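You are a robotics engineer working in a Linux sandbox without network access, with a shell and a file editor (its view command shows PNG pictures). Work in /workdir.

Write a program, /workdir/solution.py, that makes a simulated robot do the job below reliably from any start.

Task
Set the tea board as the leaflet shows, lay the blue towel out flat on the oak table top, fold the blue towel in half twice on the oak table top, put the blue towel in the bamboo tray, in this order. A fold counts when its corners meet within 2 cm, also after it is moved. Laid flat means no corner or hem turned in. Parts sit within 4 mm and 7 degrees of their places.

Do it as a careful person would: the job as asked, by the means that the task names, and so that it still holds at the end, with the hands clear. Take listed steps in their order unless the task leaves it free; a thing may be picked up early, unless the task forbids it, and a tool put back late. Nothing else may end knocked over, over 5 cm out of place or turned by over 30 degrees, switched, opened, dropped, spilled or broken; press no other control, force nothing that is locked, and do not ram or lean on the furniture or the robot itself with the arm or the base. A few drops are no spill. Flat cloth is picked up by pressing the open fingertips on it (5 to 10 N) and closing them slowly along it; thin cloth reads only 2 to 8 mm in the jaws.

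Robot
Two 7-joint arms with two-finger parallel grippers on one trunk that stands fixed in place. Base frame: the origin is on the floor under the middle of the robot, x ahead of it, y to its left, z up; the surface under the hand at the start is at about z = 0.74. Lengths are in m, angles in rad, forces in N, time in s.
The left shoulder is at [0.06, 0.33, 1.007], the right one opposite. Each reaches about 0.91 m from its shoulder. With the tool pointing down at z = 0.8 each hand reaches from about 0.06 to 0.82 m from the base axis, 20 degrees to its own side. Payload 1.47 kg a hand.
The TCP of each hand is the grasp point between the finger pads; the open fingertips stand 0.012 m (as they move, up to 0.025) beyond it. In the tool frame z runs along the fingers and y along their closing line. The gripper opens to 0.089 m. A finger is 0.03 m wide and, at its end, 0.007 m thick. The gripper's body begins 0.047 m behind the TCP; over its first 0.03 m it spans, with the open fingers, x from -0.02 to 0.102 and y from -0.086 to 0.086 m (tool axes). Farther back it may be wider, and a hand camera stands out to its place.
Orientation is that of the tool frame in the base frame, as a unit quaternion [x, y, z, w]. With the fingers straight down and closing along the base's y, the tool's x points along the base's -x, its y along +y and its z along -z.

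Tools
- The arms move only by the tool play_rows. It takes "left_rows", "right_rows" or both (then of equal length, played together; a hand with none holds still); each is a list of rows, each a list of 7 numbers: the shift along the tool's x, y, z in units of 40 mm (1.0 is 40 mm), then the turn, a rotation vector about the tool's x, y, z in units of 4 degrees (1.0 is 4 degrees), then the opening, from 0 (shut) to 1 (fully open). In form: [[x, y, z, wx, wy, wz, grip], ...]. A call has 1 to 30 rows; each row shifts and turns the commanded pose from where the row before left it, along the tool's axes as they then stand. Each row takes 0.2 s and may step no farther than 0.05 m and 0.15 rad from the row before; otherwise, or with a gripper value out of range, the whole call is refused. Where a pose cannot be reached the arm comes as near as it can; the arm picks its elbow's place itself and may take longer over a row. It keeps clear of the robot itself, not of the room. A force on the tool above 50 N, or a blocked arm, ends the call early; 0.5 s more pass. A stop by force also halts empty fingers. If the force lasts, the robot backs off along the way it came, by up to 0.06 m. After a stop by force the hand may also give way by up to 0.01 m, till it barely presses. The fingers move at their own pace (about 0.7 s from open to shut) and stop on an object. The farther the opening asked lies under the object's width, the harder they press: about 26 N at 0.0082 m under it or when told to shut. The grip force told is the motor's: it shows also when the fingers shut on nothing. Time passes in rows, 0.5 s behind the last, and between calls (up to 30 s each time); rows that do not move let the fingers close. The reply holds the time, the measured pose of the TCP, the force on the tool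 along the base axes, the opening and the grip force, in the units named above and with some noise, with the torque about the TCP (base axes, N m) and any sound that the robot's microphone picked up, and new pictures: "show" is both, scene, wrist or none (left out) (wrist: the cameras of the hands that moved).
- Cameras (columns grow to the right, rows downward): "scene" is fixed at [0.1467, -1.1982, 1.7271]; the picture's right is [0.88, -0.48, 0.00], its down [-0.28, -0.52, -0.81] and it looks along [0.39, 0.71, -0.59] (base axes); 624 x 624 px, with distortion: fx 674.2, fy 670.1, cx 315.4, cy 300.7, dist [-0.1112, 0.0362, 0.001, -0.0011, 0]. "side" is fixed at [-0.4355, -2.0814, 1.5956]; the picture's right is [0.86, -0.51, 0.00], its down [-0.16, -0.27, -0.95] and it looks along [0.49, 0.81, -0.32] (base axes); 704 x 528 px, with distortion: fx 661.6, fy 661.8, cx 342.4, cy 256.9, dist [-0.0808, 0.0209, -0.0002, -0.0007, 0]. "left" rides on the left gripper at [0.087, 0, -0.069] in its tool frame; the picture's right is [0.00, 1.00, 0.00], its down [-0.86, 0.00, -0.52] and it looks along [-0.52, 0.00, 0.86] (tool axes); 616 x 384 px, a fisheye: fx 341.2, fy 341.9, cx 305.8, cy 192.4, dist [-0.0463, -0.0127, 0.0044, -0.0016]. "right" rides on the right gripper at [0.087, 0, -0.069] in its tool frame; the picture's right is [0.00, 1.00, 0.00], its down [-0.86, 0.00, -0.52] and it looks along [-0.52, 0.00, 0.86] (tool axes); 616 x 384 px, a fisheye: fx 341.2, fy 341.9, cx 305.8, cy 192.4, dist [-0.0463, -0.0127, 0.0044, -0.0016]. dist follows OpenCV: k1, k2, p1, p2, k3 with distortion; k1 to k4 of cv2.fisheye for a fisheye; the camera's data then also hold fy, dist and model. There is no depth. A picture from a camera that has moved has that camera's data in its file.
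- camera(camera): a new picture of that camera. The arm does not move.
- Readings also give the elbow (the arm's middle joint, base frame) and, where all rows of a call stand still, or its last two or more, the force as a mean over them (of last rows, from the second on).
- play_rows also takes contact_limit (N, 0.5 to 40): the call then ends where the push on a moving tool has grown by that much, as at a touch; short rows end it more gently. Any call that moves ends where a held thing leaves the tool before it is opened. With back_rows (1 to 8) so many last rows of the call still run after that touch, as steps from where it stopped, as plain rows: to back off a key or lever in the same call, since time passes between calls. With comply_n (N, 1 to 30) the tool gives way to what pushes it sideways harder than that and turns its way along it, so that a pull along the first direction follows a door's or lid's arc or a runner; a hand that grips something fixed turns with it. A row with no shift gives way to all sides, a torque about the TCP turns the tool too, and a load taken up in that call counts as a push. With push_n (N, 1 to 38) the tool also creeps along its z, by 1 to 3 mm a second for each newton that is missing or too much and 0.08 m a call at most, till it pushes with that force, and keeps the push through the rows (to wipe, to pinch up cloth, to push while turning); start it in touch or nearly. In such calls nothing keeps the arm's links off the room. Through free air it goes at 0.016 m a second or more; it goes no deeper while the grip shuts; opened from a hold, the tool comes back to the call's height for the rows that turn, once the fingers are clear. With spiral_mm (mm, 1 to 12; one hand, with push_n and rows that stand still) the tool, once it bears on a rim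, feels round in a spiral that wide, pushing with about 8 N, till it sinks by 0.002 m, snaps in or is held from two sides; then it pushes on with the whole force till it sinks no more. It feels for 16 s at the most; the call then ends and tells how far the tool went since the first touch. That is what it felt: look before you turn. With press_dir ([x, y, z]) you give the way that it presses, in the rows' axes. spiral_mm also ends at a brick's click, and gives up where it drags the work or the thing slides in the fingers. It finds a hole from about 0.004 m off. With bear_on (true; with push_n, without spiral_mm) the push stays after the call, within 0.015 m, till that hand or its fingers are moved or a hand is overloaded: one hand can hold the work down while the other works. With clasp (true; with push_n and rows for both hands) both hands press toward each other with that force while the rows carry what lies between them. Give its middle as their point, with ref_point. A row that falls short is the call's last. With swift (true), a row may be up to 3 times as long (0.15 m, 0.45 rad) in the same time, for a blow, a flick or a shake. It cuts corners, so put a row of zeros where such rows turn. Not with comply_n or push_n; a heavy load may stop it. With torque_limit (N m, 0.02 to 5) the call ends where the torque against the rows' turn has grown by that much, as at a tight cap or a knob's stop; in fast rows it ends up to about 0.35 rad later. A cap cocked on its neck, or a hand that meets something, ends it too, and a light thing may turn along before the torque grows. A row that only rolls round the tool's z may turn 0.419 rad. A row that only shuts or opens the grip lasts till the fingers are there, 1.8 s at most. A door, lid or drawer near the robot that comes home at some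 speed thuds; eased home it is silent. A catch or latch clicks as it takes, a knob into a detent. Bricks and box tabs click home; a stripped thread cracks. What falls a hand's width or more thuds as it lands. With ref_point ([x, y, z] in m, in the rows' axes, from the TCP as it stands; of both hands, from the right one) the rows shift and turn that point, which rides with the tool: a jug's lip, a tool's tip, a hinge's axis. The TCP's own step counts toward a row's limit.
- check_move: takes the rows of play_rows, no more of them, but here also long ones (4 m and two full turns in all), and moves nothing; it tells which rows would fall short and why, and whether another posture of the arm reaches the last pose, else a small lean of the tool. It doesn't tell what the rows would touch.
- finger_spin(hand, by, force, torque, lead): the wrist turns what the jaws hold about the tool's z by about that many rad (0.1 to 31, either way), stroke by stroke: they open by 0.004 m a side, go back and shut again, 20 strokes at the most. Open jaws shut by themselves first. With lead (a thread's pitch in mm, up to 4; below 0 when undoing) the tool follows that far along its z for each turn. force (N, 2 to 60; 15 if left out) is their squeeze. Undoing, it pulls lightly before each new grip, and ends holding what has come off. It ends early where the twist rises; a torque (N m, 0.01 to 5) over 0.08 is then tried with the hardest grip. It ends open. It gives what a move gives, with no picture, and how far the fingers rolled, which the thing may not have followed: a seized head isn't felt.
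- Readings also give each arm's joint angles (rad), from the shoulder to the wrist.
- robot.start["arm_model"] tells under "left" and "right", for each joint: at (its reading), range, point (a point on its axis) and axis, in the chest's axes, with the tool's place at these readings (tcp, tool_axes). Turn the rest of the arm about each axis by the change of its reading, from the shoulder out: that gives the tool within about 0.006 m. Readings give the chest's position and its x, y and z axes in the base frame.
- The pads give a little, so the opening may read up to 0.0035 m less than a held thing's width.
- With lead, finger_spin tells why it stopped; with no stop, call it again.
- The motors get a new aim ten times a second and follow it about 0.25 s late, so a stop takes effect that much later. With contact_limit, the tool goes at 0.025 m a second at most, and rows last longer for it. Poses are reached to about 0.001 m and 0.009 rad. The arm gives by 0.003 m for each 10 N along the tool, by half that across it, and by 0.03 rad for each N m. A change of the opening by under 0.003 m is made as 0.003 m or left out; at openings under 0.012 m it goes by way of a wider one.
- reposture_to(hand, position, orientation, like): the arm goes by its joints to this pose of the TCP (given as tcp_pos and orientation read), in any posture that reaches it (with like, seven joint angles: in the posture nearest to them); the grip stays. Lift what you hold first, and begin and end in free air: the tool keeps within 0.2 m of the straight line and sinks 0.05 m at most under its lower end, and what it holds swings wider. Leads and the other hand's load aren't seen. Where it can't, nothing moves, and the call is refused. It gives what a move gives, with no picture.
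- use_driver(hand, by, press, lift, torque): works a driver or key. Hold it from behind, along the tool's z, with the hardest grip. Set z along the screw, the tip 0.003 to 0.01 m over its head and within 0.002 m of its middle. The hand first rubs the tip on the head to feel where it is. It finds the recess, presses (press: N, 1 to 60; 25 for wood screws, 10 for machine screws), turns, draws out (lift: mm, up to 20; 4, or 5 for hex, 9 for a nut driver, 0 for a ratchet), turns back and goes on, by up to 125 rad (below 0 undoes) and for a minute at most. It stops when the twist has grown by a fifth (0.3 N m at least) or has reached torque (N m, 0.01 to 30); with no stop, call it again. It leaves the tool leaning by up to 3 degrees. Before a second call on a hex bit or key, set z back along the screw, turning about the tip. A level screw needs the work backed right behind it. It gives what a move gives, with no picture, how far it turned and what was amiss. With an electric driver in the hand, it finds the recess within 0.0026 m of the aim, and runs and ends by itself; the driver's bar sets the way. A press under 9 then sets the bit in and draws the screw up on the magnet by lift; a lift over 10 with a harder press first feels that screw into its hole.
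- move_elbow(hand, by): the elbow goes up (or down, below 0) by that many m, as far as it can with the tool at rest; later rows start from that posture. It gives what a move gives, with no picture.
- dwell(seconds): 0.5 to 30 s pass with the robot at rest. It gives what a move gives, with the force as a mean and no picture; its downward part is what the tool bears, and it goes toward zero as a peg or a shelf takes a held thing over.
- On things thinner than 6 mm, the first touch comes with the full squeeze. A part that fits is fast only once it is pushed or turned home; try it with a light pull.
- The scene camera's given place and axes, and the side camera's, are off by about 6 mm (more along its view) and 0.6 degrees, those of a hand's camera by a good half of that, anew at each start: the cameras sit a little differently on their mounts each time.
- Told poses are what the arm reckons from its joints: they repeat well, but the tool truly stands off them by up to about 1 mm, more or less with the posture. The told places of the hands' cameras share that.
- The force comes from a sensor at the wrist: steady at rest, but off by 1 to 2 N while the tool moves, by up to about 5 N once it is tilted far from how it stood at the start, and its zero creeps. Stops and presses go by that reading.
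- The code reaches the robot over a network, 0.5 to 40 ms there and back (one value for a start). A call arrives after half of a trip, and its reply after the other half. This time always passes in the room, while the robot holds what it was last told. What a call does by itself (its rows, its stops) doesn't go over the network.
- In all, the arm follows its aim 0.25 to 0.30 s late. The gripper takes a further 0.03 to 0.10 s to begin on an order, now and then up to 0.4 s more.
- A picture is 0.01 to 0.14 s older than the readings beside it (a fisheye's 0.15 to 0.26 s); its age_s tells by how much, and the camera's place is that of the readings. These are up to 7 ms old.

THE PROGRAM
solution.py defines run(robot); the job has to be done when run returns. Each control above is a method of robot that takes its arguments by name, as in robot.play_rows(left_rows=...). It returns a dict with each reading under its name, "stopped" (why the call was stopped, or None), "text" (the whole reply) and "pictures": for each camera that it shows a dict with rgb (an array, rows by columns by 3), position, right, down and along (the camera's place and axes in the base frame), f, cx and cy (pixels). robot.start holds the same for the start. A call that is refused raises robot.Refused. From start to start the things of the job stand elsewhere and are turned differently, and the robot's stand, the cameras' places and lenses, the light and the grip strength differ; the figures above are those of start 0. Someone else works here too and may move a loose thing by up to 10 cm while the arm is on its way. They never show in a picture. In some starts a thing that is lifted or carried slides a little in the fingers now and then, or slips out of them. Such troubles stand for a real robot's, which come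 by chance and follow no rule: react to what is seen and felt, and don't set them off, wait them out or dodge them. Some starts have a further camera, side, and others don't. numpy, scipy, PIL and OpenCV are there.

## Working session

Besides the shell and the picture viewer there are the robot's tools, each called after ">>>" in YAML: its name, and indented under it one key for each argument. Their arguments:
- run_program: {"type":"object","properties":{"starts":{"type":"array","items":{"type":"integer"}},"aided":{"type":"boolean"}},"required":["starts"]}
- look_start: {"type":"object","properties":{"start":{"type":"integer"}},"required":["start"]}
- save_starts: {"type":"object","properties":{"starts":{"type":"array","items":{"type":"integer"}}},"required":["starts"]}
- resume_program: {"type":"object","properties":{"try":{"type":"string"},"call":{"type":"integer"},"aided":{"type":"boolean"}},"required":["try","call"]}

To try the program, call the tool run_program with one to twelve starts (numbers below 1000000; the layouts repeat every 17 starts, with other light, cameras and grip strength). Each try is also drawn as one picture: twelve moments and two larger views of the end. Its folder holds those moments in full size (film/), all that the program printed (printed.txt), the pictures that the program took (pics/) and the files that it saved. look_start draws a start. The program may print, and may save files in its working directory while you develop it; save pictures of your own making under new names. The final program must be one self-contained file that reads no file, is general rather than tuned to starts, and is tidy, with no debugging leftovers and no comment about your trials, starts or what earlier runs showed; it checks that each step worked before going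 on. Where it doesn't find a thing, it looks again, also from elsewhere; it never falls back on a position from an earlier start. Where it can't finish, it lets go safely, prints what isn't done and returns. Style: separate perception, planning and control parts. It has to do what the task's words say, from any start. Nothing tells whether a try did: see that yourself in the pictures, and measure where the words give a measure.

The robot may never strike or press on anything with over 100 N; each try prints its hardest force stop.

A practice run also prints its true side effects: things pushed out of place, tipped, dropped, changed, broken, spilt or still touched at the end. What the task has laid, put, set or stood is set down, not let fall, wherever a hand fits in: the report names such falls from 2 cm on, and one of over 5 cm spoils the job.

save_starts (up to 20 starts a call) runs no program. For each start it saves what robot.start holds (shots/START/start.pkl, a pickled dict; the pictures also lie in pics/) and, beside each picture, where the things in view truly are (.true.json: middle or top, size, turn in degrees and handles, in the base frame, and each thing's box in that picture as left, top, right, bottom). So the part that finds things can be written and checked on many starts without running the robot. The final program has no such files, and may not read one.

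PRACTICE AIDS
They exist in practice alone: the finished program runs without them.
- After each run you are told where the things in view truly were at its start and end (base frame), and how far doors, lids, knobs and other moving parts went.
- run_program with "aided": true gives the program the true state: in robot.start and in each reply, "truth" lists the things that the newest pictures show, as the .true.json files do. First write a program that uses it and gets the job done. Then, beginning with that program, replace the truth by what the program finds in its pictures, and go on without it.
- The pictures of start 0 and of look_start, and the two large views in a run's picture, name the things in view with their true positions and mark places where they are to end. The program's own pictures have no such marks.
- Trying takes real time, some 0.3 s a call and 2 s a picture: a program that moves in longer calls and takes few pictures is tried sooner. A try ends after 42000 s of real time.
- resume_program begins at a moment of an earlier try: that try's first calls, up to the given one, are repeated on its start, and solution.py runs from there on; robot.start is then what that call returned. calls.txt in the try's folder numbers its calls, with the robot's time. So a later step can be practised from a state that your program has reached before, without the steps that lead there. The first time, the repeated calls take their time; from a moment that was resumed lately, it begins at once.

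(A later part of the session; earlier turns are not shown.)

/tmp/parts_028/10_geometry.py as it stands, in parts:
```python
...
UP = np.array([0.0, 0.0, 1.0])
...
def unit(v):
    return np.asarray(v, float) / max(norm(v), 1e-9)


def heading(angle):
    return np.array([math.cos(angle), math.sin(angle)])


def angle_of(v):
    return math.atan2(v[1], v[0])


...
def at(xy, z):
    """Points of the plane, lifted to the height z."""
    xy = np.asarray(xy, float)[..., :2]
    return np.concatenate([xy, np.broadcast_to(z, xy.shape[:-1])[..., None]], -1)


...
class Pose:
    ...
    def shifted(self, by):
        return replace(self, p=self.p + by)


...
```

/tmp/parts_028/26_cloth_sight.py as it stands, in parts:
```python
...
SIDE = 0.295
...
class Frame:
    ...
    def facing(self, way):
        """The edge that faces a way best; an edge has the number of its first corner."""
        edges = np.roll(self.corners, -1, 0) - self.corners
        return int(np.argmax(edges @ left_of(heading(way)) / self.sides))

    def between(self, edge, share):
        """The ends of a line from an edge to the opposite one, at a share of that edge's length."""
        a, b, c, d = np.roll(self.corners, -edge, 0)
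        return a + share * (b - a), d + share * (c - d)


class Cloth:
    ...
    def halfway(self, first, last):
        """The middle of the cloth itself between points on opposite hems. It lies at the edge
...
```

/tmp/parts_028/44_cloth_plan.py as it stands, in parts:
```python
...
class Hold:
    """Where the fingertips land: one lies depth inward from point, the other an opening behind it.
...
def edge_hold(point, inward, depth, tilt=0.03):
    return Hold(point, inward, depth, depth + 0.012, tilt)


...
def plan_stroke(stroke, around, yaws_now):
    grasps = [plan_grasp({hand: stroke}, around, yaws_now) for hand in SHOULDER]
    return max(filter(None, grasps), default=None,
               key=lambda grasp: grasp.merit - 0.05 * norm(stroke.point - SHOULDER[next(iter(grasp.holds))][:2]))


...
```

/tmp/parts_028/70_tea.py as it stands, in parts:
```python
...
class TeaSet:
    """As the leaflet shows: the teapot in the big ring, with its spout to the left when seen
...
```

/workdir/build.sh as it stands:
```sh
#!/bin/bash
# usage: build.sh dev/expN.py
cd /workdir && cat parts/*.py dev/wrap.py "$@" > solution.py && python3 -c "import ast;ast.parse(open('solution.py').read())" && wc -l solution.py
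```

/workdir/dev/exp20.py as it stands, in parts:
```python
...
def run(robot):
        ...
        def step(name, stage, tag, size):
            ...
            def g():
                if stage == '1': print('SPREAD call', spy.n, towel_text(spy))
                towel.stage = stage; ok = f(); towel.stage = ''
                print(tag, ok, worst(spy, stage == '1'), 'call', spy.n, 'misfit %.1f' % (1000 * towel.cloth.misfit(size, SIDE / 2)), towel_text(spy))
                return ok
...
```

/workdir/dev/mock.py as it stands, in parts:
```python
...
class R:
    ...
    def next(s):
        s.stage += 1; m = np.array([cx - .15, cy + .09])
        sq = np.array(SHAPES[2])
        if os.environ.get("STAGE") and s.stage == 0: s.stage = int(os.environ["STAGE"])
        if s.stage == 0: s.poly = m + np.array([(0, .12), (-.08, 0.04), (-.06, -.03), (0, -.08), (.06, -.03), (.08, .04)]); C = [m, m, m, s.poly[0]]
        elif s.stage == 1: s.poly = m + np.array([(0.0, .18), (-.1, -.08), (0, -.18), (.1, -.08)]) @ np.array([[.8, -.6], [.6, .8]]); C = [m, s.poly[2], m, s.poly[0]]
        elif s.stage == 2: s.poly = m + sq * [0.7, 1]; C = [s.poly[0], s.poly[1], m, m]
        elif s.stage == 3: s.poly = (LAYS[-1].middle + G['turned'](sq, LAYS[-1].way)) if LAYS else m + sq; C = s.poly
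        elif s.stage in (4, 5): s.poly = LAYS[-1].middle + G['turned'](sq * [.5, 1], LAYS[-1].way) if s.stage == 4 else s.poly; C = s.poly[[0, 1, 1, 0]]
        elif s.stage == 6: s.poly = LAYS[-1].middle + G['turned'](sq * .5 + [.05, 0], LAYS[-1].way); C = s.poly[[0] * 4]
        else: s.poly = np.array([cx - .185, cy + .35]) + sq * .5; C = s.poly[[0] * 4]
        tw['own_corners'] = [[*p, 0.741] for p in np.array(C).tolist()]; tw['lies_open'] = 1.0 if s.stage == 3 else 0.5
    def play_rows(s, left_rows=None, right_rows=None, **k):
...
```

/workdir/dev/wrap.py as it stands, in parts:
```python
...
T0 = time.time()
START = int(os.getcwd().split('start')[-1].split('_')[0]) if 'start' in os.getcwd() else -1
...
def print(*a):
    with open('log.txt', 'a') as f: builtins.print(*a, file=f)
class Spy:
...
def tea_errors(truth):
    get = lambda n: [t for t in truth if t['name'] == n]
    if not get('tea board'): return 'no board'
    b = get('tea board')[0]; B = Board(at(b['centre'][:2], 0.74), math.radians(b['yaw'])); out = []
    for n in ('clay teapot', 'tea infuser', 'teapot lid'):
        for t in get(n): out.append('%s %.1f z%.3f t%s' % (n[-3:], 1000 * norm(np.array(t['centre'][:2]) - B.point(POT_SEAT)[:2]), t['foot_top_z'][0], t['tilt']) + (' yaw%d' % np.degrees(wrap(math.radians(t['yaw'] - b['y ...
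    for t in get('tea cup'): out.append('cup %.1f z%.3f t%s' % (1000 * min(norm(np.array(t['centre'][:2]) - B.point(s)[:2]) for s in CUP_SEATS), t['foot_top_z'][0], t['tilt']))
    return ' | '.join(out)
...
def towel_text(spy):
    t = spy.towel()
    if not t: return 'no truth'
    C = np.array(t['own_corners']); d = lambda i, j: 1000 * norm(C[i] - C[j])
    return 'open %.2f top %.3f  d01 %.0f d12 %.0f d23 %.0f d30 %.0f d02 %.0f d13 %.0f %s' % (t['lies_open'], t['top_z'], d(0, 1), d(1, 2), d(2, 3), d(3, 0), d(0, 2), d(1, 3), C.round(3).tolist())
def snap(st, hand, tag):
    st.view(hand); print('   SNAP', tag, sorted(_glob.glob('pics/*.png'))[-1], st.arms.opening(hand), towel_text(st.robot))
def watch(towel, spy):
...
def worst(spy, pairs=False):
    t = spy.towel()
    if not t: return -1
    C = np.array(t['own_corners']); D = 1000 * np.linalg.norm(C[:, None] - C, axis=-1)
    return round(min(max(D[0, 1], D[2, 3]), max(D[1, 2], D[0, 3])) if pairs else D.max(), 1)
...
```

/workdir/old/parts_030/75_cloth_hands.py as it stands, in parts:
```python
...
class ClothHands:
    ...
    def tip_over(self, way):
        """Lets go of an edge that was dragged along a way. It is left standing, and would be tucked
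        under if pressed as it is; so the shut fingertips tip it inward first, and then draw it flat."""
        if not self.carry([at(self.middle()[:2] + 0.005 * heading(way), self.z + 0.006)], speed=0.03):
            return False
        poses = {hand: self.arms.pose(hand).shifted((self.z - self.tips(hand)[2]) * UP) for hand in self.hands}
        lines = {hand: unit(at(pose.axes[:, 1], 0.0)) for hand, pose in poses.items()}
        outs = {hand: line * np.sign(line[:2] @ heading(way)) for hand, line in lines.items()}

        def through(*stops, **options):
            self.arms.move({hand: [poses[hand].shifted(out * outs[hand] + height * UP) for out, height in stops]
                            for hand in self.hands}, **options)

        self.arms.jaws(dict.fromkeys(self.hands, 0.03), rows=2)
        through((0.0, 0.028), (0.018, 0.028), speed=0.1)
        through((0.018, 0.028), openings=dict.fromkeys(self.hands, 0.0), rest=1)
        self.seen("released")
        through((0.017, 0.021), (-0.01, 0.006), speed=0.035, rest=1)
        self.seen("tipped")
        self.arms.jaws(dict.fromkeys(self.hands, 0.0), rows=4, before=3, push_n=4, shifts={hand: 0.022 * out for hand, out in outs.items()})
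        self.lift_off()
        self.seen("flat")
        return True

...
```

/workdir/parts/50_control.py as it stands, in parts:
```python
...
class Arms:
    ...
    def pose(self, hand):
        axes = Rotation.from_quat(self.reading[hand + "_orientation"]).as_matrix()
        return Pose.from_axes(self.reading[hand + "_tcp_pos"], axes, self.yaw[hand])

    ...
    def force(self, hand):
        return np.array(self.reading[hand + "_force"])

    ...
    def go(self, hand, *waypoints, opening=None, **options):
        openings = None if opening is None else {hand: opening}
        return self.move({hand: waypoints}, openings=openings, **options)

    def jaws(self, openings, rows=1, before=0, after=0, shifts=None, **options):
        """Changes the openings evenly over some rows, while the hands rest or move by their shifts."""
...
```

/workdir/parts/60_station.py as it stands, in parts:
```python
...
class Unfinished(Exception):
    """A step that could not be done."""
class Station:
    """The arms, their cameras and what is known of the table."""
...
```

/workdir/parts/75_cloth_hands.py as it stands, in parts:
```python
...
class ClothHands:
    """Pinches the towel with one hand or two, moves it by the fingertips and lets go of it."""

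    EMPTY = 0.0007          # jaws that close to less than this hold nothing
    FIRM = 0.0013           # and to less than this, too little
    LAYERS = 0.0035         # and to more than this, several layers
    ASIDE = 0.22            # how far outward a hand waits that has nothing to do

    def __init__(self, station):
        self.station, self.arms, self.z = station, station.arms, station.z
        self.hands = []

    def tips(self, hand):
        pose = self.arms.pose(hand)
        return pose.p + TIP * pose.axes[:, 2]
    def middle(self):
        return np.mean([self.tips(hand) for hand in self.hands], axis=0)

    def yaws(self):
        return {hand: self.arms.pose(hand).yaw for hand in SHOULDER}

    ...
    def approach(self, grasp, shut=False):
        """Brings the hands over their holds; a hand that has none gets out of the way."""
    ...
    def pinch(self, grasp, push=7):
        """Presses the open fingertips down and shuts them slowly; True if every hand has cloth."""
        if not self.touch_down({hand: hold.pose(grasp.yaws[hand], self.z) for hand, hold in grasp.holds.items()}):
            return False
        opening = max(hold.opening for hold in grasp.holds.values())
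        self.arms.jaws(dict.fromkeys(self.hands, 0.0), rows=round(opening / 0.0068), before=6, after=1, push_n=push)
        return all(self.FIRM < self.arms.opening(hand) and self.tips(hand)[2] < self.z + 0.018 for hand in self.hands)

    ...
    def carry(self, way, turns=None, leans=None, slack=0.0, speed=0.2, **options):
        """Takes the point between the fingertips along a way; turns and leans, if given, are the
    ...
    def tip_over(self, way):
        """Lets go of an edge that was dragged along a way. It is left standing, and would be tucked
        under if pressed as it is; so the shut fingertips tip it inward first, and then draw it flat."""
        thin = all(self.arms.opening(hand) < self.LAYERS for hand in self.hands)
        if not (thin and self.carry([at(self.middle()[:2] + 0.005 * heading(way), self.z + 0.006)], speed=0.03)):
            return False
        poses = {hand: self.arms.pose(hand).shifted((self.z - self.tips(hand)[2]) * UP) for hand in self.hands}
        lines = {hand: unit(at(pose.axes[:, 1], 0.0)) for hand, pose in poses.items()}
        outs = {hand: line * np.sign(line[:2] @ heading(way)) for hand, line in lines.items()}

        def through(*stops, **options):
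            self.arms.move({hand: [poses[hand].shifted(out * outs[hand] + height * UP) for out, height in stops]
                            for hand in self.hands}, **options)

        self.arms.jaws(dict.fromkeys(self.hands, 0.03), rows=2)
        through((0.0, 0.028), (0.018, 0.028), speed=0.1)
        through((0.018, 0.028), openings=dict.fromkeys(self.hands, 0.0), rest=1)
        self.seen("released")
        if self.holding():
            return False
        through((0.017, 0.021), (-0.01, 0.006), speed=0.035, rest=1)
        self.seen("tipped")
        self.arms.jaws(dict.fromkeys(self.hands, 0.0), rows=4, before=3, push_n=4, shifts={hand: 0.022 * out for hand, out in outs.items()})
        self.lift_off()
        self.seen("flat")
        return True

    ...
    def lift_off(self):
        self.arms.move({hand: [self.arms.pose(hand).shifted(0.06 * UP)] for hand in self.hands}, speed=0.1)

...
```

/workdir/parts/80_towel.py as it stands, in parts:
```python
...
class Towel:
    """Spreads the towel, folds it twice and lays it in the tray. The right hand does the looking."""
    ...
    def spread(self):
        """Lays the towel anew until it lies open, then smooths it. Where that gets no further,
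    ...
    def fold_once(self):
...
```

```bash
cd /workdir/runs; for s in 851 887 961; do grep "tip_over\|lift_off" 030_start$s/trace.txt | tail -7 | cut -c1-170; echo; done; grep -h -A1 "lay_down" 030_*/trace.txt | grep -c tip_over; for d in 030_*; do grep "tip_over/through" $d/trace.txt | awk 'NR%3==2' | grep -o "op[0-9.]*" | tr '\n' ' '; echo; done
```

```text
199 t=376.7 real=2372 lay_anew/tip_over/carry  | l [0.3746, -0.1462, 0.7721] F[0.6, 1.6, 2.3] op0.0085 M[0.09, -0.08, -0.11] ff28 q 0.5 0.7 0.5 1.8 -0.4 0.8 0.0
200 t=378.1 real=2391 lay_anew/tip_over/jaws  | l [0.3739, -0.1464, 0.7718] F[-0.3, 0.0, 2.4] op0.0299 M[-0.05, 0.04, -0.01] ff0 q 0.5 0.7 0.5 1.8 -0.4 0.8 0.0
201 t=379.4 real=2404 lay_anew/tip_over/through  | l [0.3574, -0.1518, 0.7929] F[0.4, 0.3, 0.4] op0.0303 M[-0.04, 0.05, -0.01] ff0 q 0.6 0.6 0.5 1.8 -0.4 0.8 0.0
202 t=380.4 real=2414 lay_anew/tip_over/through  | l [0.3575, -0.1519, 0.7929] F[0.3, 0.3, 0.5] op0.0020 M[-0.03, 0.05, -0.01] ff28 q 0.6 0.6 0.5 1.8 -0.4 0.8 0.0
203 t=382.4 real=2442 lay_anew/tip_over/through  | l [0.3792, -0.1519, 0.788] F[-9.5, 0.3, 26.4] op0.0020 M[0.27, 0.14, 0.04] ff28 q 0.5 0.7 0.5 1.8 -0.4 0.8 -0.0
204 t=384.4 real=2469 lay_anew/tip_over/jaws  | l [0.3633, -0.1499, 0.7857] F[0.2, 0.4, 0.3] op0.0020 M[-0.04, 0.05, -0.01] ff28 q 0.6 0.6 0.5 1.8 -0.4 0.8 0.0
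205 t=385.6 real=2483 lay_anew/tip_over/lift_off  | l [0.3639, -0.1494, 0.8463] F[0.1, 0.2, 0.1] op0.0020 M[-0.03, 0.03, -0.01] ff28 q 0.5 0.5 0.6 1.8 -0.3 0.9 -0.0

198 t=376.0 real=2434 lay_anew/tip_over/carry  | l [0.2716, 0.0607, 0.7735] F[1.1, 1.4, 4.0] op0.0084 M[0.28, -0.1, -0.09] ff28 q 0.2 0.0 0.7 2.7 -0.0 0.4 2.5
199 t=378.2 real=2465 lay_anew/tip_over/jaws  | l [0.2719, 0.0606, 0.7739] F[-0.3, -0.3, 0.4] op0.0304 M[0.03, -0.05, 0.0] ff0 q 0.2 0.0 0.7 2.7 -0.0 0.4 2.5
200 t=379.2 real=2477 lay_anew/tip_over/through  | l [0.253, 0.0612, 0.7908] F[1.0, -0.1, -0.2] op0.0304 M[0.02, 0.0, 0.02] ff1 q 0.2 -0.1 0.7 2.7 0.2 0.5 2.4
201 t=380.2 real=2491 lay_anew/tip_over/through  | l [0.2533, 0.061, 0.7931] F[-0.1, 0.1, -0.8] op0.0040 M[0.0, -0.01, 0.01] ff28 q 0.3 -0.1 0.7 2.7 0.2 0.5 2.4
202 t=382.4 real=2522 lay_anew/tip_over/through  | l [0.2824, 0.0583, 0.7748] F[-2.7, -0.9, 10.3] op0.0040 M[0.03, 0.15, 0.01] ff28 q 0.2 0.0 0.7 2.7 -0.1 0.4 2.5
203 t=384.3 real=2557 lay_anew/tip_over/jaws  | l [0.2619, 0.0601, 0.7759] F[1.3, -0.2, 4.0] op0.0040 M[0.03, -0.03, -0.01] ff28 q 0.2 -0.0 0.7 2.7 0.0 0.4 2.5
204 t=385.5 real=2576 lay_anew/tip_over/lift_off  | l [0.2598, 0.0606, 0.8341] F[0.0, -0.1, -1.1] op0.0040 M[0.02, -0.01, 0.01] ff28 q 0.3 -0.3 0.7 2.7 0.3 0.7 2.3

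286 t=507.9 real=3143 lay_anew/tip_over/carry  | l [0.3133, 0.2124, 0.7751] F[-2.1, -4.2, 11.5] op0.0024 M[-0.04, 0.04, 0.03] ff28 q 0.4 -0.2 0.0 2.9 0.0 0.4 0.2 | r [0.2
287 t=510.7 real=3176 lay_anew/tip_over/jaws  | l [0.3126, 0.212, 0.7773] F[0.0, -0.3, 0.5] op0.0297 M[0.05, -0.01, 0.01] ff0 q 0.4 -0.2 0.0 2.9 0.0 0.4 0.2 | r [0.2851, 
288 t=511.6 real=3184 lay_anew/tip_over/through  | l [0.3075, 0.1971, 0.7859] F[-0.4, -0.1, 0.4] op0.0297 M[0.04, -0.07, 0.01] ff0 q 0.4 -0.2 0.1 2.9 0.0 0.5 0.2 | r [0.2
289 t=512.6 real=3195 lay_anew/tip_over/through  | l [0.3083, 0.1951, 0.7928] F[-0.1, -0.1, 0.4] op0.0024 M[0.03, -0.01, 0.01] ff28 q 0.4 -0.3 0.1 2.9 0.0 0.5 0.2 | r [0.
290 t=514.7 real=3229 lay_anew/tip_over/through  | l [0.3189, 0.2195, 0.777] F[-1.9, -4.9, 13.2] op0.0027 M[-0.21, -0.06, -0.03] ff28 q 0.4 -0.2 0.0 2.9 0.0 0.4 0.1 | r [
291 t=516.7 real=3261 lay_anew/tip_over/jaws  | l [0.311, 0.2014, 0.7778] F[0.1, 1.2, 4.9] op0.0024 M[0.05, -0.07, 0.03] ff28 q 0.4 -0.2 0.1 2.9 0.0 0.4 0.2 | r [0.2814, 
292 t=517.9 real=3278 lay_anew/tip_over/lift_off  | l [0.3105, 0.201, 0.8364] F[-0.1, -0.4, 0.1] op0.0024 M[0.05, -0.01, 0.01] ff28 q 0.4 -0.4 0.1 2.9 0.0 0.7 0.2 | r [0.

0
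op0.0000 op0.0020 op0.0000 op0.0000 op0.0000 op0.0000 op0.0000 op0.0000 op0.0000 op0.0000 op0.0000 op0.0000 op0.0000 op0.0000 op0.0000 op0.0000 op0.0000 op0.0000 op0.0000 
op0.0000 op0.0019 op0.0000 op0.0000 op0.0000 op0.0000 op0.0000 op0.0000 op0.0000 op0.0000 op0.0000 op0.0000 op0.0000 op0.0000 op0.0000 op0.0000 op0.0000 op0.0000 op0.0000 op0.0000 
op0.0000 op0.0017 op0.0000 op0.0000 op0.0020 
op0.0000 op0.0013 op0.0000 op0.0000 op0.0000 op0.0000 op0.0000 op0.0000 op0.0000 op0.0000 op0.0000 op0.0000 op0.0000 op0.0000 op0.0000 op0.0000 op0.0000 op0.0000 op0.0000 op0.0000 
op0.0000 op0.0000 op0.0000 op0.0000 op0.0000 op0.0000 op0.0000 op0.0000 op0.0000 op0.0000 op0.0000 op0.0000 op0.0000 op0.0000 op0.0000 op0.0000 op0.0000 op0.0000 
op0.0000 op0.0020 op0.0000 op0.0000 op0.0040 
op0.0000 op0.0020 op0.0000 op0.0000 op0.0000 op0.0000 op0.0000 op0.0000 op0.0000 op0.0000 op0.0000 op0.0000 op0.0000 op0.0000 op0.0000 op0.0000 op0.0000 op0.0000 op0.0000 
op0.0000 op0.0000 op0.0000 op0.0000 op0.0000 op0.0000 op0.0000 op0.0000 op0.0000 op0.0000 op0.0000 op0.0000 op0.0000 op0.0000 op0.0000 op0.0000 

op0.0000 op0.0019 op0.0000 op0.0000 op0.0000 op0.0000 op0.0000 op0.0024 op0.0019 

op0.0000 op0.0000 op0.0000 op0.0000 op0.0000 op0.0000 op0.0000 op0.0000 op0.0000 op0.0000 op0.0000 op0.0000 op0.0000 op0.0000 op0.0000 op0.0000 op0.0000 op0.0000 op0.0000 op0.0000 
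```

```bash
cd /workdir; python3 - <<'E'
p='parts/75_cloth_hands.py'; s=open(p).read()
s=s.replace('''        thin = all(self.arms.opening(hand) < self.LAYERS for hand in self.hands)
        if not (thin and self.carry([at(self.middle()[:2] + 0.005 * heading(way), self.z + 0.006)], speed=0.03)):
            return False
''','''        if not self.carry([at(self.middle()[:2] + 0.005 * heading(way), self.z + 0.006)], speed=0.03):
            return False
''').replace('''    LAYERS = 0.0035         # and to more than this, several layers
''','')
open(p,'w').write(s)
E
cat > dev/exp21.py <<'E'
BUDGET = 2500
def run(robot):
    spy = Spy(robot); st = Station(spy); spy.station = st
    tea = TeaSet(st); mock = 'mock' in os.getcwd()
    try:
        if mock: MOCK_TEA(tea)
        else: tea.run()
        print('RESULT', tea_errors(spy.truth), 'real', time.time() - T0)
        spy.cloth = True
        towel = Towel(st, tea); watch(towel, spy); H = towel.hands
        k = START // 17
        towel.leeway = lambda least: least * 1.6
        look = towel.look
        def limited(*a):
            if time.time() - T0 > BUDGET and not S['folded']: raise Unfinished('time')
            return look(*a)
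        S = {'folded': False}
        towel.look = limited
        towel.look()
        towel.spread(); S['folded'] = True
        print('SPREAD call', spy.n, towel_text(spy))
        ok = towel.fold_once()
        print('FOLD1', ok, worst(spy, True), 'call', spy.n, towel_text(spy))
        frame = towel.cloth.frame; edge = (frame.facing(towel.spine) + 3) % 4
        a, b = frame.between(edge, 0.5); along = unit(b - a); mid = towel.cloth.halfway(a, b)
        def corners(): return np.array(spy.towel()['own_corners'])
        def ends():
            s = corners()[:, :2] @ along
            return np.sort(s)
        lo0, hi0 = a @ along, b @ along; base = ends()
        combos = [(7, .044), (14, .044), (25, .044), (14, .058), (25, .058), (25, .034)]
        for site in range(5):
            now = ends(); lo, hi = lo0 + (now - base)[:2].max(), hi0 + (now - base)[2:].min()
            on = lambda s: mid + (s - mid @ along) * along
            push, opening = combos[(k + 2 * site + (k // 6) * site) % 6]
            if site == 0: hold = Hold(mid, angle_of(along), opening)
            elif site == 1: hold = Hold(on(lo + 5 * SIDE / 20), angle_of(along), opening)
            elif site == 2: hold = Hold(on(hi - 5 * SIDE / 20), angle_of(along), opening)
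            else:
                push = (7, 14, 25)[(k + site) % 3]; opening = (.036, .05)[k // 3 % 2]
                hold = edge_hold(on(lo), angle_of(along), opening) if site == 3 else edge_hold(on(hi), angle_of(-along), opening)
            grasp = plan_stroke(hold, towel.around, H.yaws())
            if not grasp or not H.approach(grasp): print('SITE', site, 'no grasp'); continue
            before = corners(); order = np.argsort(before[:, :2] @ along)
            ClothHands.pinch(H, grasp, push); h = H.hands[0]
            d = 1000 * (corners() - before)[order]
            print('SITE', site, 'push', push, 'opening', opening, 'reads %.1f' % (1000 * st.arms.opening(h)), 'Fz %.1f' % st.arms.force(h)[2], 'moved', np.round(d[:, :2] @ along).astype(int), 'ids', order, 'z', np.round(before[order, 2] * 1000 - 740).astype(int), 'top', spy.towel()['top_z'])
            snap(st, h, 'site%d' % site)
            if site >= 3:
                st.arms.go(h, st.arms.pose(h).shifted(0.06 * UP), speed=0.1)
                print('   lifted z', np.round(corners()[order, 2] * 1000 - 740).astype(int), st.arms.opening(h)); snap(st, h, 'lifted%d' % site)
                st.arms.go(h, st.arms.pose(h).shifted(-0.054 * UP), speed=0.1)
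            st.arms.jaws({h: 0.025}, rows=2, shifts={h: 0.004 * UP}); H.lift_off()
    except Exception as e:
        print(traceback.format_exc() if not isinstance(e, Unfinished) else ''); print('FAILED', repr(e))
    print('real', time.time() - T0)
E
./build.sh dev/exp21.py; python3 dev/mock.py 3 | tail -22; python3 -c "
for k,l in zip(range(12),(0,1,2,3,5,7,8,9,11,13,15,16)): print(17*(60+k)+l, end=', ')"
```

```text
2404 solution.py
  TAKE True turn -0.00 merit 0.015 {'right': ([0.275, 0.079], 1, -1.56), 'left': ([0.275, 0.322], -2, 4.68)}
    hang True lay [0.41 0.2 ] way 180 merit -0.132
    lay_down True
LOOK call 53 t 92 real 8 area 1.00 whole 1 open 1 flat 1 sides [294 291 293 295] gaps [2 2 1 3] rag 2 |
SPREAD call 53
    still_there True
    pinch True {'right': 0.002, 'left': 0.002} call 60
  TAKE True turn 0.00 merit 0.030 {'right': ([0.39, 0.078], 0, -1.57), 'left': ([0.39, 0.322], 0, 4.71)}
    hang True lay [0.43 0.2 ] way 0 merit -0.098
    lay_down True
LOOK call 67 t 117 real 9 area 0.50 whole 1 open 0 flat 0 sides [291 145 291 147] gaps [2 1 1 1] rag 1 |
FOLD1 True 0.0 call 67
SITE 0 push 7 opening 0.044 reads 2.0 Fz 0.0 moved [0 0 0 0] ids [1 2 0 3] z [1 1 1 1] top 0.795
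   SNAP site0 pics/013_left.png 0.002
SITE 1 push 25 opening 0.044 reads 2.0 Fz 0.0 moved [0 0 0 0] ids [1 2 0 3] z [1 1 1 1] top 0.795
   SNAP site1 pics/014_left.png 0.002
SITE 2 push 25 opening 0.058 reads 2.0 Fz 0.0 moved [0 0 0 0] ids [0 1 2 3] z [1 1 1 1] top 0.795
   SNAP site2 pics/015_left.png 0.002
SITE 3 no grasp
SITE 4 no grasp
real 9.111464262008667

1020, 1038, 1056, 1074, 1093, 1112, 1130, 1148, 1167, 1186, 1205, 1223, 
```

>>> run_program:
  starts: [1020,1038,1056,1074,1094,1112,1130,1148,1168,1186,1205,1223]
  aided: true

```text
start 1020: the program ran to its end; ended at 411 s after 227 calls; force stops 0; side effects: none; picture: runs/031_start1020/film.png
truly, at the start (base frame, m): tea board middle [0.66, -0.407, 0.748], turned -89.0 degrees; clay teapot middle [0.502, -0.495, 0.772], turned 179.0 degrees; tea infuser middle [0.403, -0.421, 0.759], turned -100.0 degrees; teapot lid middle [0.495, -0.362, 0.756], turned -91.0 degrees; tea cup middle [0.496, -0.182, 0.76], turned 107.0 degrees; tea cup middle [0.408, -0.296, 0.76], turned 3.0 degrees; tea cup middle [0.609, -0.19, 0.76], turned 135.0 degrees; tea cup middle [0.499, -0.28, 0.76], turned -60.0 degrees; blue towel middle [0.584, -0.027, 0.759], its own corners [[0.627, 0.016, 0.748], [0.61, -0.097, 0.741], [0.575, -0.031, 0.787], [0.605, 0.104, 0.741]], 29% lying open; oak table top top [0.665, -0.09, 0.74], turned -90.0 degrees; cloth tray top [0.48, 0.26, 0.745], turned -90.0 degrees; bamboo tray middle [0.48, 0.26, 0.751], turned -90.0 degrees
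truly, at the end (base frame, m): tea board middle [0.66, -0.407, 0.748], turned -89.0 degrees; clay teapot middle [0.66, -0.34, 0.784], turned -90.0 degrees; tea infuser middle [0.66, -0.341, 0.799], turned -98.0 degrees; teapot lid middle [0.66, -0.341, 0.827], turned -91.0 degrees; tea cup middle [0.625, -0.431, 0.772], turned 106.0 degrees; tea cup middle [0.625, -0.495, 0.772], turned 4.0 degrees; tea cup middle [0.697, -0.43, 0.772], turned 135.0 degrees; tea cup middle [0.699, -0.495, 0.772], turned -62.0 degrees; blue towel middle [0.514, -0.042, 0.743], its own corners [[0.461, -0.195, 0.744], [0.456, -0.186, 0.746], [0.437, 0.094, 0.749], [0.435, 0.095, 0.748]], 49% lying open; oak table top top [0.665, -0.09, 0.74], turned -90.0 degrees; cloth tray top [0.48, 0.26, 0.745], turned -90.0 degrees; bamboo tray middle [0.48, 0.26, 0.751], turned -90.0 degrees

start 1038: the program ran to its end; ended at 431 s after 232 calls; force stops 1, the hardest at 50 N; side effects: none; picture: runs/031_start1038/film.png
truly, at the start (base frame, m): tea board middle [0.586, -0.259, 0.748], turned -88.0 degrees; clay teapot middle [0.46, -0.466, 0.772], turned 97.0 degrees; tea infuser middle [0.346, -0.331, 0.759], turned -95.0 degrees; teapot lid middle [0.444, -0.339, 0.756], turned -156.0 degrees; tea cup middle [0.362, -0.011, 0.76], turned 138.0 degrees; tea cup middle [0.393, -0.112, 0.76], turned -116.0 degrees; tea cup middle [0.362, -0.211, 0.76], turned 48.0 degrees; tea cup middle [0.447, -0.191, 0.76], turned -73.0 degrees; blue towel middle [0.537, 0.049, 0.759], its own corners [[0.562, 0.103, 0.744], [0.569, -0.014, 0.741], [0.537, 0.038, 0.794], [0.508, 0.179, 0.741]], 26% lying open; oak table top top [0.615, -0.04, 0.74], turned -90.0 degrees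; cloth tray top [0.43, 0.31, 0.745], turned -90.0 degrees; bamboo tray middle [0.43, 0.31, 0.751], turned -90.0 degrees; tea set leaflet middle [0.819, -0.229, 0.873], turned -91.0 degrees
truly, at the end (base frame, m): tea board middle [0.586, -0.259, 0.748], turned -89.0 degrees; clay teapot middle [0.584, -0.191, 0.784], turned -93.0 degrees; tea infuser middle [0.583, -0.191, 0.799], turned -92.0 degrees; teapot lid middle [0.583, -0.191, 0.827], turned -157.0 degrees; tea cup middle [0.55, -0.283, 0.772], turned 118.0 degrees; tea cup middle [0.551, -0.348, 0.772], turned -116.0 degrees; tea cup middle [0.622, -0.28, 0.772], turned 45.0 degrees; tea cup middle [0.623, -0.346, 0.772], turned -75.0 degrees; blue towel middle [0.486, 0.037, 0.744], its own corners [[0.428, 0.179, 0.741], [0.41, -0.1, 0.741], [0.417, -0.104, 0.746], [0.431, 0.176, 0.751]], 49% lying open; oak table top top [0.615, -0.04, 0.74], turned -90.0 degrees; cloth tray top [0.43, 0.31, 0.745], turned -90.0 degrees; bamboo tray middle [0.43, 0.31, 0.751], turned -90.0 degrees

start 1056: the program ran to its end; ended at 432 s after 239 calls; force stops 1, the hardest at 50 N; side effects: none; picture: runs/031_start1056/film.png
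truly, at the start (base frame, m): tea board middle [0.482, -0.299, 0.748], turned -89.0 degrees; clay teapot middle [0.297, -0.469, 0.772], turned -54.0 degrees; tea infuser middle [0.273, -0.253, 0.759], turned -122.0 degrees; teapot lid middle [0.305, -0.344, 0.756], turned -88.0 degrees; tea cup middle [0.198, -0.107, 0.76], turned -62.0 degrees; tea cup middle [0.443, -0.119, 0.76], turned 63.0 degrees; tea cup middle [0.278, -0.062, 0.76], turned 103.0 degrees; tea cup middle [0.342, -0.154, 0.76], turned -90.0 degrees; blue towel middle [0.38, 0.051, 0.759], its own corners [[0.415, 0.106, 0.749], [0.419, -0.016, 0.741], [0.364, -0.002, 0.757], [0.368, 0.187, 0.741]], 29% lying open; oak table top top [0.515, -0.04, 0.74], turned -90.0 degrees; cloth tray top [0.33, 0.31, 0.745], turned -90.0 degrees; bamboo tray middle [0.33, 0.31, 0.751], turned -90.0 degrees; tea set leaflet middle [0.707, -0.315, 0.873], turned -94.0 degrees
truly, at the end (base frame, m): tea board middle [0.482, -0.299, 0.748], turned -89.0 degrees; clay teapot middle [0.482, -0.231, 0.784], turned -90.0 degrees; tea infuser middle [0.483, -0.231, 0.799], turned -125.0 degrees; teapot lid middle [0.483, -0.231, 0.827], turned -89.0 degrees; tea cup middle [0.446, -0.32, 0.772], turned -92.0 degrees; tea cup middle [0.519, -0.386, 0.772], turned 62.0 degrees; tea cup middle [0.447, -0.388, 0.772], turned 103.0 degrees; tea cup middle [0.518, -0.32, 0.772], turned -90.0 degrees; blue towel middle [0.378, 0.026, 0.743], its own corners [[0.319, 0.175, 0.744], [0.306, -0.115, 0.742], [0.323, -0.12, 0.741], [0.318, 0.172, 0.745]], 48% lying open; oak table top top [0.515, -0.04, 0.74], turned -90.0 degrees; cloth tray top [0.33, 0.31, 0.745], turned -90.0 degrees; bamboo tray middle [0.33, 0.31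, 0.751], turned -90.0 degrees

start 1074: the program ran to its end; ended at 391 s after 224 calls; force stops 0; side effects: none; picture: runs/031_start1074/film.png
truly, at the start (base frame, m): tea board middle [0.496, -0.085, 0.748], turned -96.0 degrees; clay teapot middle [0.285, -0.304, 0.772], turned 166.0 degrees; tea infuser middle [0.239, -0.102, 0.759], turned -87.0 degrees; teapot lid middle [0.353, -0.17, 0.756], turned -90.0 degrees; tea cup middle [0.267, 0.137, 0.76], turned 170.0 degrees; tea cup middle [0.346, 0.078, 0.76], turned -9.0 degrees; tea cup middle [0.355, -0.008, 0.76], turned -114.0 degrees; tea cup middle [0.318, -0.087, 0.76], turned 75.0 degrees; blue towel middle [0.343, 0.173, 0.758], its own corners [[0.382, 0.219, 0.743], [0.368, 0.099, 0.741], [0.351, 0.193, 0.782], [0.334, 0.307, 0.741]], 24% lying open; oak table top top [0.515, 0.11, 0.74], turned -90.0 degrees; cloth tray top [0.33, 0.46, 0.745], turned -90.0 degrees; tea set leaflet middle [0.703, -0.134, 0.873], turned -90.0 degrees; bamboo tray middle [0.33, 0.46, 0.751], turned -90.0 degrees
truly, at the end (base frame, m): tea board middle [0.496, -0.085, 0.748], turned -96.0 degrees; clay teapot middle [0.503, -0.017, 0.784], turned -96.0 degrees; tea infuser middle [0.504, -0.017, 0.799], turned -84.0 degrees; teapot lid middle [0.504, -0.017, 0.827], turned -89.0 degrees; tea cup middle [0.452, -0.168, 0.772], turned 90.0 degrees; tea cup middle [0.459, -0.104, 0.772], turned 81.0 degrees; tea cup middle [0.523, -0.177, 0.772], turned -114.0 degrees; tea cup middle [0.529, -0.11, 0.772], turned 75.0 degrees; blue towel middle [0.44, 0.217, 0.745], its own corners [[0.39, 0.357, 0.741], [0.378, 0.075, 0.741], [0.374, 0.073, 0.741], [0.385, 0.355, 0.741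]], 46% lying open; oak table top top [0.515, 0.11, 0.74], turned -90.0 degrees; cloth tray top [0.33, 0.46, 0.745], turned -90.0 degrees; bamboo tray middle [0.33, 0.46, 0.751], turned -90.0 degrees

start 1094: the program ran to its end; ended at 390 s after 196 calls; force stops 0; side effects: tea cloth is still touched; picture: runs/031_start1094/film.png
truly, at the start (base frame, m): tea board middle [0.535, -0.269, 0.748], turned 91.0 degrees; clay teapot middle [0.315, -0.418, 0.772], turned -168.0 degrees; tea infuser middle [0.376, -0.283, 0.759], turned 47.0 degrees; teapot lid middle [0.391, -0.182, 0.756], turned -98.0 degrees; tea cup middle [0.277, -0.049, 0.76], turned -72.0 degrees; tea cup middle [0.38, -0.037, 0.76], turned -3.0 degrees; tea cup middle [0.302, -0.176, 0.76], turned 57.0 degrees; tea cup middle [0.517, -0.053, 0.76], turned 80.0 degrees; blue towel middle [0.374, 0.089, 0.758], its own corners [[0.405, 0.137, 0.741], [0.406, 0.011, 0.741], [0.419, 0.077, 0.781], [0.359, 0.21, 0.741]], 24% lying open; oak table top top [0.565, 0.01, 0.74], turned -90.0 degrees; cloth tray top [0.38, 0.36, 0.745], turned -90.0 degrees; bamboo tray middle [0.38, 0.36, 0.751], turned -90.0 degrees; tea set leaflet middle [0.766, -0.218, 0.873], turned -88.0 degrees
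truly, at the end (base frame, m): tea board middle [0.535, -0.269, 0.748], turned 91.0 degrees; clay teapot middle [0.537, -0.338, 0.784], turned 94.0 degrees; tea infuser middle [0.538, -0.339, 0.799], turned 53.0 degrees; teapot lid middle [0.538, -0.339, 0.827], turned -99.0 degrees; tea cup middle [0.496, -0.182, 0.772], turned -72.0 degrees; tea cup middle [0.568, -0.182, 0.772], turned -3.0 degrees; tea cup middle [0.499, -0.248, 0.772], turned 57.0 degrees; tea cup middle [0.569, -0.246, 0.772], turned 80.0 degrees; blue towel middle [0.429, 0.055, 0.745], its own corners [[0.359, -0.059, 0.748], [0.362, -0.034, 0.747], [0.365, 0.175, 0.745], [0.363, 0.175, 0.744]], 39% lying open; oak table top top [0.565, 0.01, 0.74], turned -90.0 degrees; cloth tray top [0.38, 0.36, 0.745], turned -90.0 degrees; bamboo tray middle [0.38, 0.36, 0.751], turned -90.0 degrees; tea set leaflet middle [0.766, -0.218, 0.873], turned -88.0 degrees

start 1112: the program ran to its end; ended at 410 s after 221 calls; force stops 0; side effects: none; picture: runs/031_start1112/film.png
truly, at the start (base frame, m): tea board middle [0.548, -0.185, 0.748], turned 84.0 degrees; clay teapot middle [0.433, -0.428, 0.772], turned -95.0 degrees; tea infuser middle [0.282, -0.295, 0.759], turned -90.0 degrees; teapot lid middle [0.404, -0.273, 0.756], turned -83.0 degrees; tea cup middle [0.297, -0.121, 0.76], turned 78.0 degrees; tea cup middle [0.393, -0.166, 0.76], turned -152.0 degrees; tea cup middle [0.397, -0.062, 0.76], turned 172.0 degrees; tea cup middle [0.299, -0.034, 0.76], turned -117.0 degrees; blue towel middle [0.482, 0.111, 0.76], its own corners [[0.505, 0.163, 0.748], [0.51, 0.045, 0.741], [0.487, 0.119, 0.788], [0.483, 0.235, 0.741]], 24% lying open; oak table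 top top [0.565, 0.01, 0.74], turned -90.0 degrees; cloth tray top [0.38, 0.36, 0.745], turned -90.0 degrees; bamboo tray middle [0.38, 0.36, 0.751], turned -90.0 degrees; tea set leaflet middle [0.766, -0.234, 0.873], turned -90.0 degrees
truly, at the end (base frame, m): tea board middle [0.548, -0.185, 0.748], turned 84.0 degrees; clay teapot middle [0.541, -0.253, 0.784], turned 85.0 degrees; tea infuser middle [0.541, -0.253, 0.799], turned -87.0 degrees; teapot lid middle [0.541, -0.253, 0.827], turned -83.0 degrees; tea cup middle [0.522, -0.093, 0.772], turned 80.0 degrees; tea cup middle [0.586, -0.168, 0.772], turned -146.0 degrees; tea cup middle [0.593, -0.101, 0.772], turned 172.0 degrees; tea cup middle [0.515, -0.159, 0.772], turned -117.0 degrees; blue towel middle [0.451, 0.108, 0.746], its own corners [[0.374, 0.208, 0.741], [0.408, -0.027, 0.752], [0.392, -0.036, 0.748], [0.374, 0.21, 0.741]], 45% lying open; oak table top top [0.565, 0.01, 0.74], turned -90.0 degrees; cloth tray top [0.38, 0.36, 0.745], turned -90.0 degrees; bamboo tray middle [0.38, 0.36, 0.751], turned -90.0 degrees

start 1130: the program ran to its end; ended at 469 s after 250 calls; force stops 0; side effects: none; picture: runs/031_start1130/film.png
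truly, at the start (base frame, m): tea board middle [0.548, -0.4, 0.748], turned 90.0 degrees; clay teapot middle [0.337, -0.476, 0.772], turned -87.0 degrees; tea infuser middle [0.294, -0.276, 0.759], turned -92.0 degrees; teapot lid middle [0.437, -0.595, 0.756], turned 72.0 degrees; tea cup middle [0.452, -0.138, 0.76], turned -83.0 degrees; tea cup middle [0.377, -0.126, 0.76], turned -66.0 degrees; tea cup middle [0.299, -0.184, 0.76], turned 99.0 degrees; tea cup middle [0.402, -0.312, 0.76], turned 42.0 degrees; blue towel middle [0.433, 0.002, 0.76], its own corners [[0.466, 0.054, 0.746], [0.467, -0.063, 0.741], [0.454, -0.002, 0.799], [0.426, 0.123, 0.742]], 24% lying open; oak table top top [0.565, -0.09, 0.74], turned -90.0 degrees; cloth tray top [0.38, 0.26, 0.745], turned -90.0 degrees; bamboo tray middle [0.38, 0.26, 0.751], turned -90.0 degrees; tea set leaflet middle [0.748, -0.289, 0.873], turned -91.0 degrees
truly, at the end (base frame, m): tea board middle [0.548, -0.4, 0.748], turned 90.0 degrees; clay teapot middle [0.548, -0.468, 0.784], turned 91.0 degrees; tea infuser middle [0.549, -0.468, 0.799], turned -95.0 degrees; teapot lid middle [0.549, -0.467, 0.827], turned 72.0 degrees; tea cup middle [0.583, -0.378, 0.772], turned -77.0 degrees; tea cup middle [0.513, -0.312, 0.772], turned -65.0 degrees; tea cup middle [0.512, -0.378, 0.772], turned 98.0 degrees; tea cup middle [0.584, -0.311, 0.772], turned 45.0 degrees; blue towel middle [0.43, -0.038, 0.745], its own corners [[0.36, -0.172, 0.758], [0.36, 0.094, 0.744], [0.365, 0.101, 0.751], [0.369, -0.177, 0.754]], 47% lying open; oak table top top [0.565, -0.09, 0.74], turned -90.0 degrees; cloth tray top [0.38, 0.26, 0.745], turned -90.0 degrees; bamboo tray middle [0.38, 0.26, 0.751],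 turned -90.0 degrees

start 1148: the program ran to its end; ended at 409 s after 223 calls; force stops 1, the hardest at 50 N; side effects: none; picture: runs/031_start1148/film.png
truly, at the start (base frame, m): tea board middle [0.527, -0.21, 0.748], turned 91.0 degrees; clay teapot middle [0.302, -0.382, 0.772], turned -122.0 degrees; tea infuser middle [0.276, -0.227, 0.759], turned -69.0 degrees; teapot lid middle [0.371, -0.246, 0.756], turned 93.0 degrees; tea cup middle [0.48, 0.006, 0.76], turned 49.0 degrees; tea cup middle [0.397, -0.083, 0.76], turned -171.0 degrees; tea cup middle [0.317, 0.069, 0.76], turned -101.0 degrees; tea cup middle [0.318, -0.096, 0.76], turned 136.0 degrees; blue towel middle [0.421, 0.157, 0.758], its own corners [[0.467, 0.205, 0.741], [0.452, 0.084, 0.741], [0.404, 0.15, 0.781], [0.41, 0.29, 0.741]], 28% lying open; oak table top top [0.565, 0.06, 0.74], turned -90.0 degrees; cloth tray top [0.38, 0.41, 0.745], turned -90.0 degrees; bamboo tray middle [0.38, 0.41, 0.751], turned -90.0 degrees; tea set leaflet middle [0.743, -0.181, 0.873], turned -93.0 degrees
truly, at the end (base frame, m): tea board middle [0.527, -0.21, 0.748], turned 91.0 degrees; clay teapot middle [0.529, -0.278, 0.784], turned 92.0 degrees; tea infuser middle [0.53, -0.279, 0.799], turned -65.0 degrees; teapot lid middle [0.531, -0.279, 0.827], turned 92.0 degrees; tea cup middle [0.563, -0.121, 0.772], turned 48.0 degrees; tea cup middle [0.562, -0.187, 0.772], turned -171.0 degrees; tea cup middle [0.491, -0.122, 0.772], turned -101.0 degrees; tea cup middle [0.49, -0.188, 0.772], turned 136.0 degrees; blue towel middle [0.436, 0.112, 0.743], its own corners [[0.374, 0.257, 0.748], [0.371, -0.031, 0.749], [0.364, -0.031, 0.75], [0.388, 0.253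, 0.743]], 50% lying open; oak table top top [0.565, 0.06, 0.74], turned -90.0 degrees; cloth tray top [0.38, 0.41, 0.745], turned -90.0 degrees; bamboo tray middle [0.38, 0.41, 0.751], turned -90.0 degrees

start 1168: the program ran to its end; ended at 88 s after 43 calls; force stops 0; side effects: none; picture: runs/031_start1168/film.png
truly, at the start (base frame, m): tea board middle [0.546, -0.232, 0.748], turned -85.0 degrees; clay teapot middle [0.367, -0.371, 0.772], turned -85.0 degrees; tea infuser middle [0.277, -0.264, 0.759], turned -61.0 degrees; teapot lid middle [0.413, -0.258, 0.756], turned -92.0 degrees; tea cup middle [0.42, -0.047, 0.76], turned -101.0 degrees; tea cup middle [0.341, -0.461, 0.76], turned 178.0 degrees; tea cup middle [0.302, -0.091, 0.76], turned -178.0 degrees; tea cup middle [0.392, -0.158, 0.76], turned -36.0 degrees; blue towel middle [0.477, 0.09, 0.759], its own corners [[0.501, 0.146, 0.742], [0.5, 0.023, 0.741], [0.484, 0.109, 0.789], [0.485, 0.216, 0.741]], 27% lying open; oak table top top [0.565, 0.01, 0.74], turned -90.0 degrees; cloth tray top [0.38, 0.36, 0.745], turned -90.0 degrees; bamboo tray middle [0.38, 0.36, 0.751], turned -90.0 degrees; tea set leaflet middle [0.764, -0.211, 0.873], turned -94.0 degrees
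truly, at the end (base frame, m): tea board middle [0.546, -0.232, 0.748], turned -85.0 degrees; clay teapot middle [0.367, -0.371, 0.772], turned -85.0 degrees; tea infuser middle [0.277, -0.264, 0.759], turned -61.0 degrees; teapot lid middle [0.413, -0.258, 0.756], turned -92.0 degrees; tea cup middle [0.42, -0.047, 0.76], turned -101.0 degrees; tea cup middle [0.341, -0.461, 0.76], turned 178.0 degrees; tea cup middle [0.302, -0.091, 0.76], turned -178.0 degrees; tea cup middle [0.392, -0.158, 0.76], turned -36.0 degrees; blue towel middle [0.477, 0.09, 0.759], its own corners [[0.501, 0.146, 0.742], [0.5, 0.023, 0.741], [0.484, 0.109, 0.789], [0.485, 0.216, 0.741]], 27% lying open; oak table top top [0.565, 0.01, 0.74], turned -90.0 degrees; cloth tray top [0.38, 0.36, 0.745], turned -90.0 degrees; tea set leaflet middle [0.764, -0.211, 0.873], turned -94.0 degrees; bamboo tray middle [0.38, 0.36, 0.751], turned -90.0 degrees

start 1186: the program ran to its end; ended at 398 s after 193 calls; force stops 0; side effects: tea cloth is still touched; picture: runs/031_start1186/film.png
truly, at the start (base frame, m): tea board middle [0.636, -0.327, 0.748], turned -90.0 degrees; clay teapot middle [0.44, -0.492, 0.772], turned 136.0 degrees; tea infuser middle [0.401, -0.34, 0.759], turned -84.0 degrees; teapot lid middle [0.501, -0.28, 0.756], turned -84.0 degrees; tea cup middle [0.411, -0.169, 0.76], turned 63.0 degrees; tea cup middle [0.561, -0.086, 0.76], turned 121.0 degrees; tea cup middle [0.364, -0.246, 0.76], turned -100.0 degrees; tea cup middle [0.489, -0.197, 0.76], turned -83.0 degrees; blue towel middle [0.542, 0.053, 0.757], its own corners [[0.578, 0.115, 0.745], [0.584, -0.014, 0.741], [0.414, -0.001, 0.741], [0.52, 0.179, 0.741]], 31% lying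 open; oak table top top [0.665, -0.04, 0.74], turned -90.0 degrees; cloth tray top [0.48, 0.31, 0.745], turned -90.0 degrees; bamboo tray middle [0.48, 0.31, 0.751], turned -90.0 degrees; tea set leaflet middle [0.833, -0.277, 0.873], turned -92.0 degrees
truly, at the end (base frame, m): tea board middle [0.636, -0.327, 0.748], turned -90.0 degrees; clay teapot middle [0.635, -0.26, 0.784], turned -90.0 degrees; tea infuser middle [0.635, -0.26, 0.799], turned -86.0 degrees; teapot lid middle [0.635, -0.261, 0.827], turned -84.0 degrees; tea cup middle [0.599, -0.415, 0.772], turned 64.0 degrees; tea cup middle [0.671, -0.414, 0.772], turned 121.0 degrees; tea cup middle [0.6, -0.35, 0.772], turned -100.0 degrees; tea cup middle [0.671, -0.35, 0.772], turned -83.0 degrees; blue towel middle [0.524, 0.006, 0.746], its own corners [[0.46, 0.135, 0.741], [0.464, -0.1, 0.741], [0.461, -0.103, 0.741], [0.456, 0.128, 0.753]], 40% lying open; oak table top top [0.665, -0.04, 0.74], turned -90.0 degrees; cloth tray top [0.48, 0.31, 0.745], turned -90.0 degrees; bamboo tray middle [0.48, 0.31, 0.751], turned -90.0 degrees; tea set leaflet middle [0.833, -0.277, 0.873], turned -92.0 degrees

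start 1205: the program ran to its end; ended at 426 s after 217 calls; force stops 0; side effects: none; picture: runs/031_start1205/film.png
truly, at the start (base frame, m): tea board middle [0.592, -0.279, 0.748], turned -88.0 degrees; clay teapot middle [0.395, -0.436, 0.772], turned 129.0 degrees; tea infuser middle [0.325, -0.276, 0.759], turned 35.0 degrees; teapot lid middle [0.358, -0.023, 0.756], turned 6.0 degrees; tea cup middle [0.341, -0.115, 0.76], turned -56.0 degrees; tea cup middle [0.59, -0.079, 0.76], turned 81.0 degrees; tea cup middle [0.413, -0.254, 0.76], turned -78.0 degrees; tea cup middle [0.45, -0.08, 0.76], turned 1.0 degrees; blue towel middle [0.551, 0.09, 0.758], its own corners [[0.573, 0.152, 0.746], [0.592, 0.028, 0.741], [0.542, 0.055, 0.744], [0.515, 0.208, 0.741]], 27% lying open; oak table top top [0.615, 0.01, 0.74], turned -90.0 degrees; cloth tray top [0.43, 0.36, 0.745], turned -90.0 degrees; bamboo tray middle [0.43, 0.36, 0.751], turned -90.0 degrees
truly, at the end (base frame, m): tea board middle [0.592, -0.279, 0.748], turned -88.0 degrees; clay teapot middle [0.589, -0.21, 0.784], turned -88.0 degrees; tea infuser middle [0.59, -0.21, 0.799], turned 34.0 degrees; teapot lid middle [0.59, -0.21, 0.827], turned 7.0 degrees; tea cup middle [0.556, -0.303, 0.772], turned -65.0 degrees; tea cup middle [0.629, -0.3, 0.772], turned 81.0 degrees; tea cup middle [0.632, -0.366, 0.772], turned -78.0 degrees; tea cup middle [0.559, -0.368, 0.772], turned 2.0 degrees; blue towel middle [0.612, 0.005, 0.744], its own corners [[0.46, 0.138, 0.741], [0.747, 0.153, 0.741], [0.706, -0.028, 0.741], [0.518, -0.106, 0.753]], 84% lying open; oak table top top [0.615, 0.01, 0.74], turned -90.0 degrees; cloth tray top [0.43, 0.36, 0.745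], turned -90.0 degrees; tea set leaflet middle [0.827, -0.268, 0.873], turned -90.0 degrees; bamboo tray middle [0.43, 0.36, 0.751], turned -90.0 degrees

start 1223: the program ran to its end; ended at 431 s after 231 calls; force stops 0; side effects: none; picture: runs/031_start1223/film.png
truly, at the start (base frame, m): tea board middle [0.601, -0.299, 0.748], turned -91.0 degrees; clay teapot middle [0.429, -0.442, 0.772], turned -179.0 degrees; tea infuser middle [0.359, -0.297, 0.759], turned -109.0 degrees; teapot lid middle [0.455, -0.211, 0.756], turned 17.0 degrees; tea cup middle [0.366, -0.148, 0.76], turned -59.0 degrees; tea cup middle [0.488, -0.098, 0.76], turned -105.0 degrees; tea cup middle [0.454, -0.314, 0.76], turned -105.0 degrees; tea cup middle [0.351, 0.048, 0.76], turned -32.0 degrees; blue towel middle [0.533, 0.026, 0.759], its own corners [[0.552, 0.078, 0.741], [0.563, -0.041, 0.741], [0.552, -0.003, 0.798], [0.514, 0.154, 0.741]], 24% lying open; oak table top top [0.615, -0.04, 0.74], turned -90.0 degrees; cloth tray top [0.43, 0.31, 0.745], turned -90.0 degrees; tea set leaflet middle [0.814, -0.295, 0.873], turned -94.0 degrees; bamboo tray middle [0.43, 0.31, 0.751], turned -90.0 degrees
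truly, at the end (base frame, m): tea board middle [0.601, -0.299, 0.748], turned -91.0 degrees; clay teapot middle [0.601, -0.232, 0.784], turned -92.0 degrees; tea infuser middle [0.602, -0.231, 0.799], turned -111.0 degrees; teapot lid middle [0.603, -0.231, 0.827], turned 17.0 degrees; tea cup middle [0.565, -0.321, 0.772], turned -58.0 degrees; tea cup middle [0.636, -0.387, 0.772], turned -105.0 degrees; tea cup middle [0.635, -0.322, 0.772], turned -105.0 degrees; tea cup middle [0.563, -0.386, 0.772], turned -34.0 degrees; blue towel middle [0.481, 0.014, 0.744], its own corners [[0.423, 0.16, 0.741], [0.418, -0.132, 0.743], [0.414, -0.129, 0.741], [0.422, 0.159, 0.742]], 48% lying open; oak table top top [0.615, -0.04, 0.74], turned -90.0 degrees; cloth tray top [0.43, 0.31, 0.745], turned -90.0 degrees; bamboo tray middle [0.43, 0.31, 0.751], turned -90.0 degrees
```

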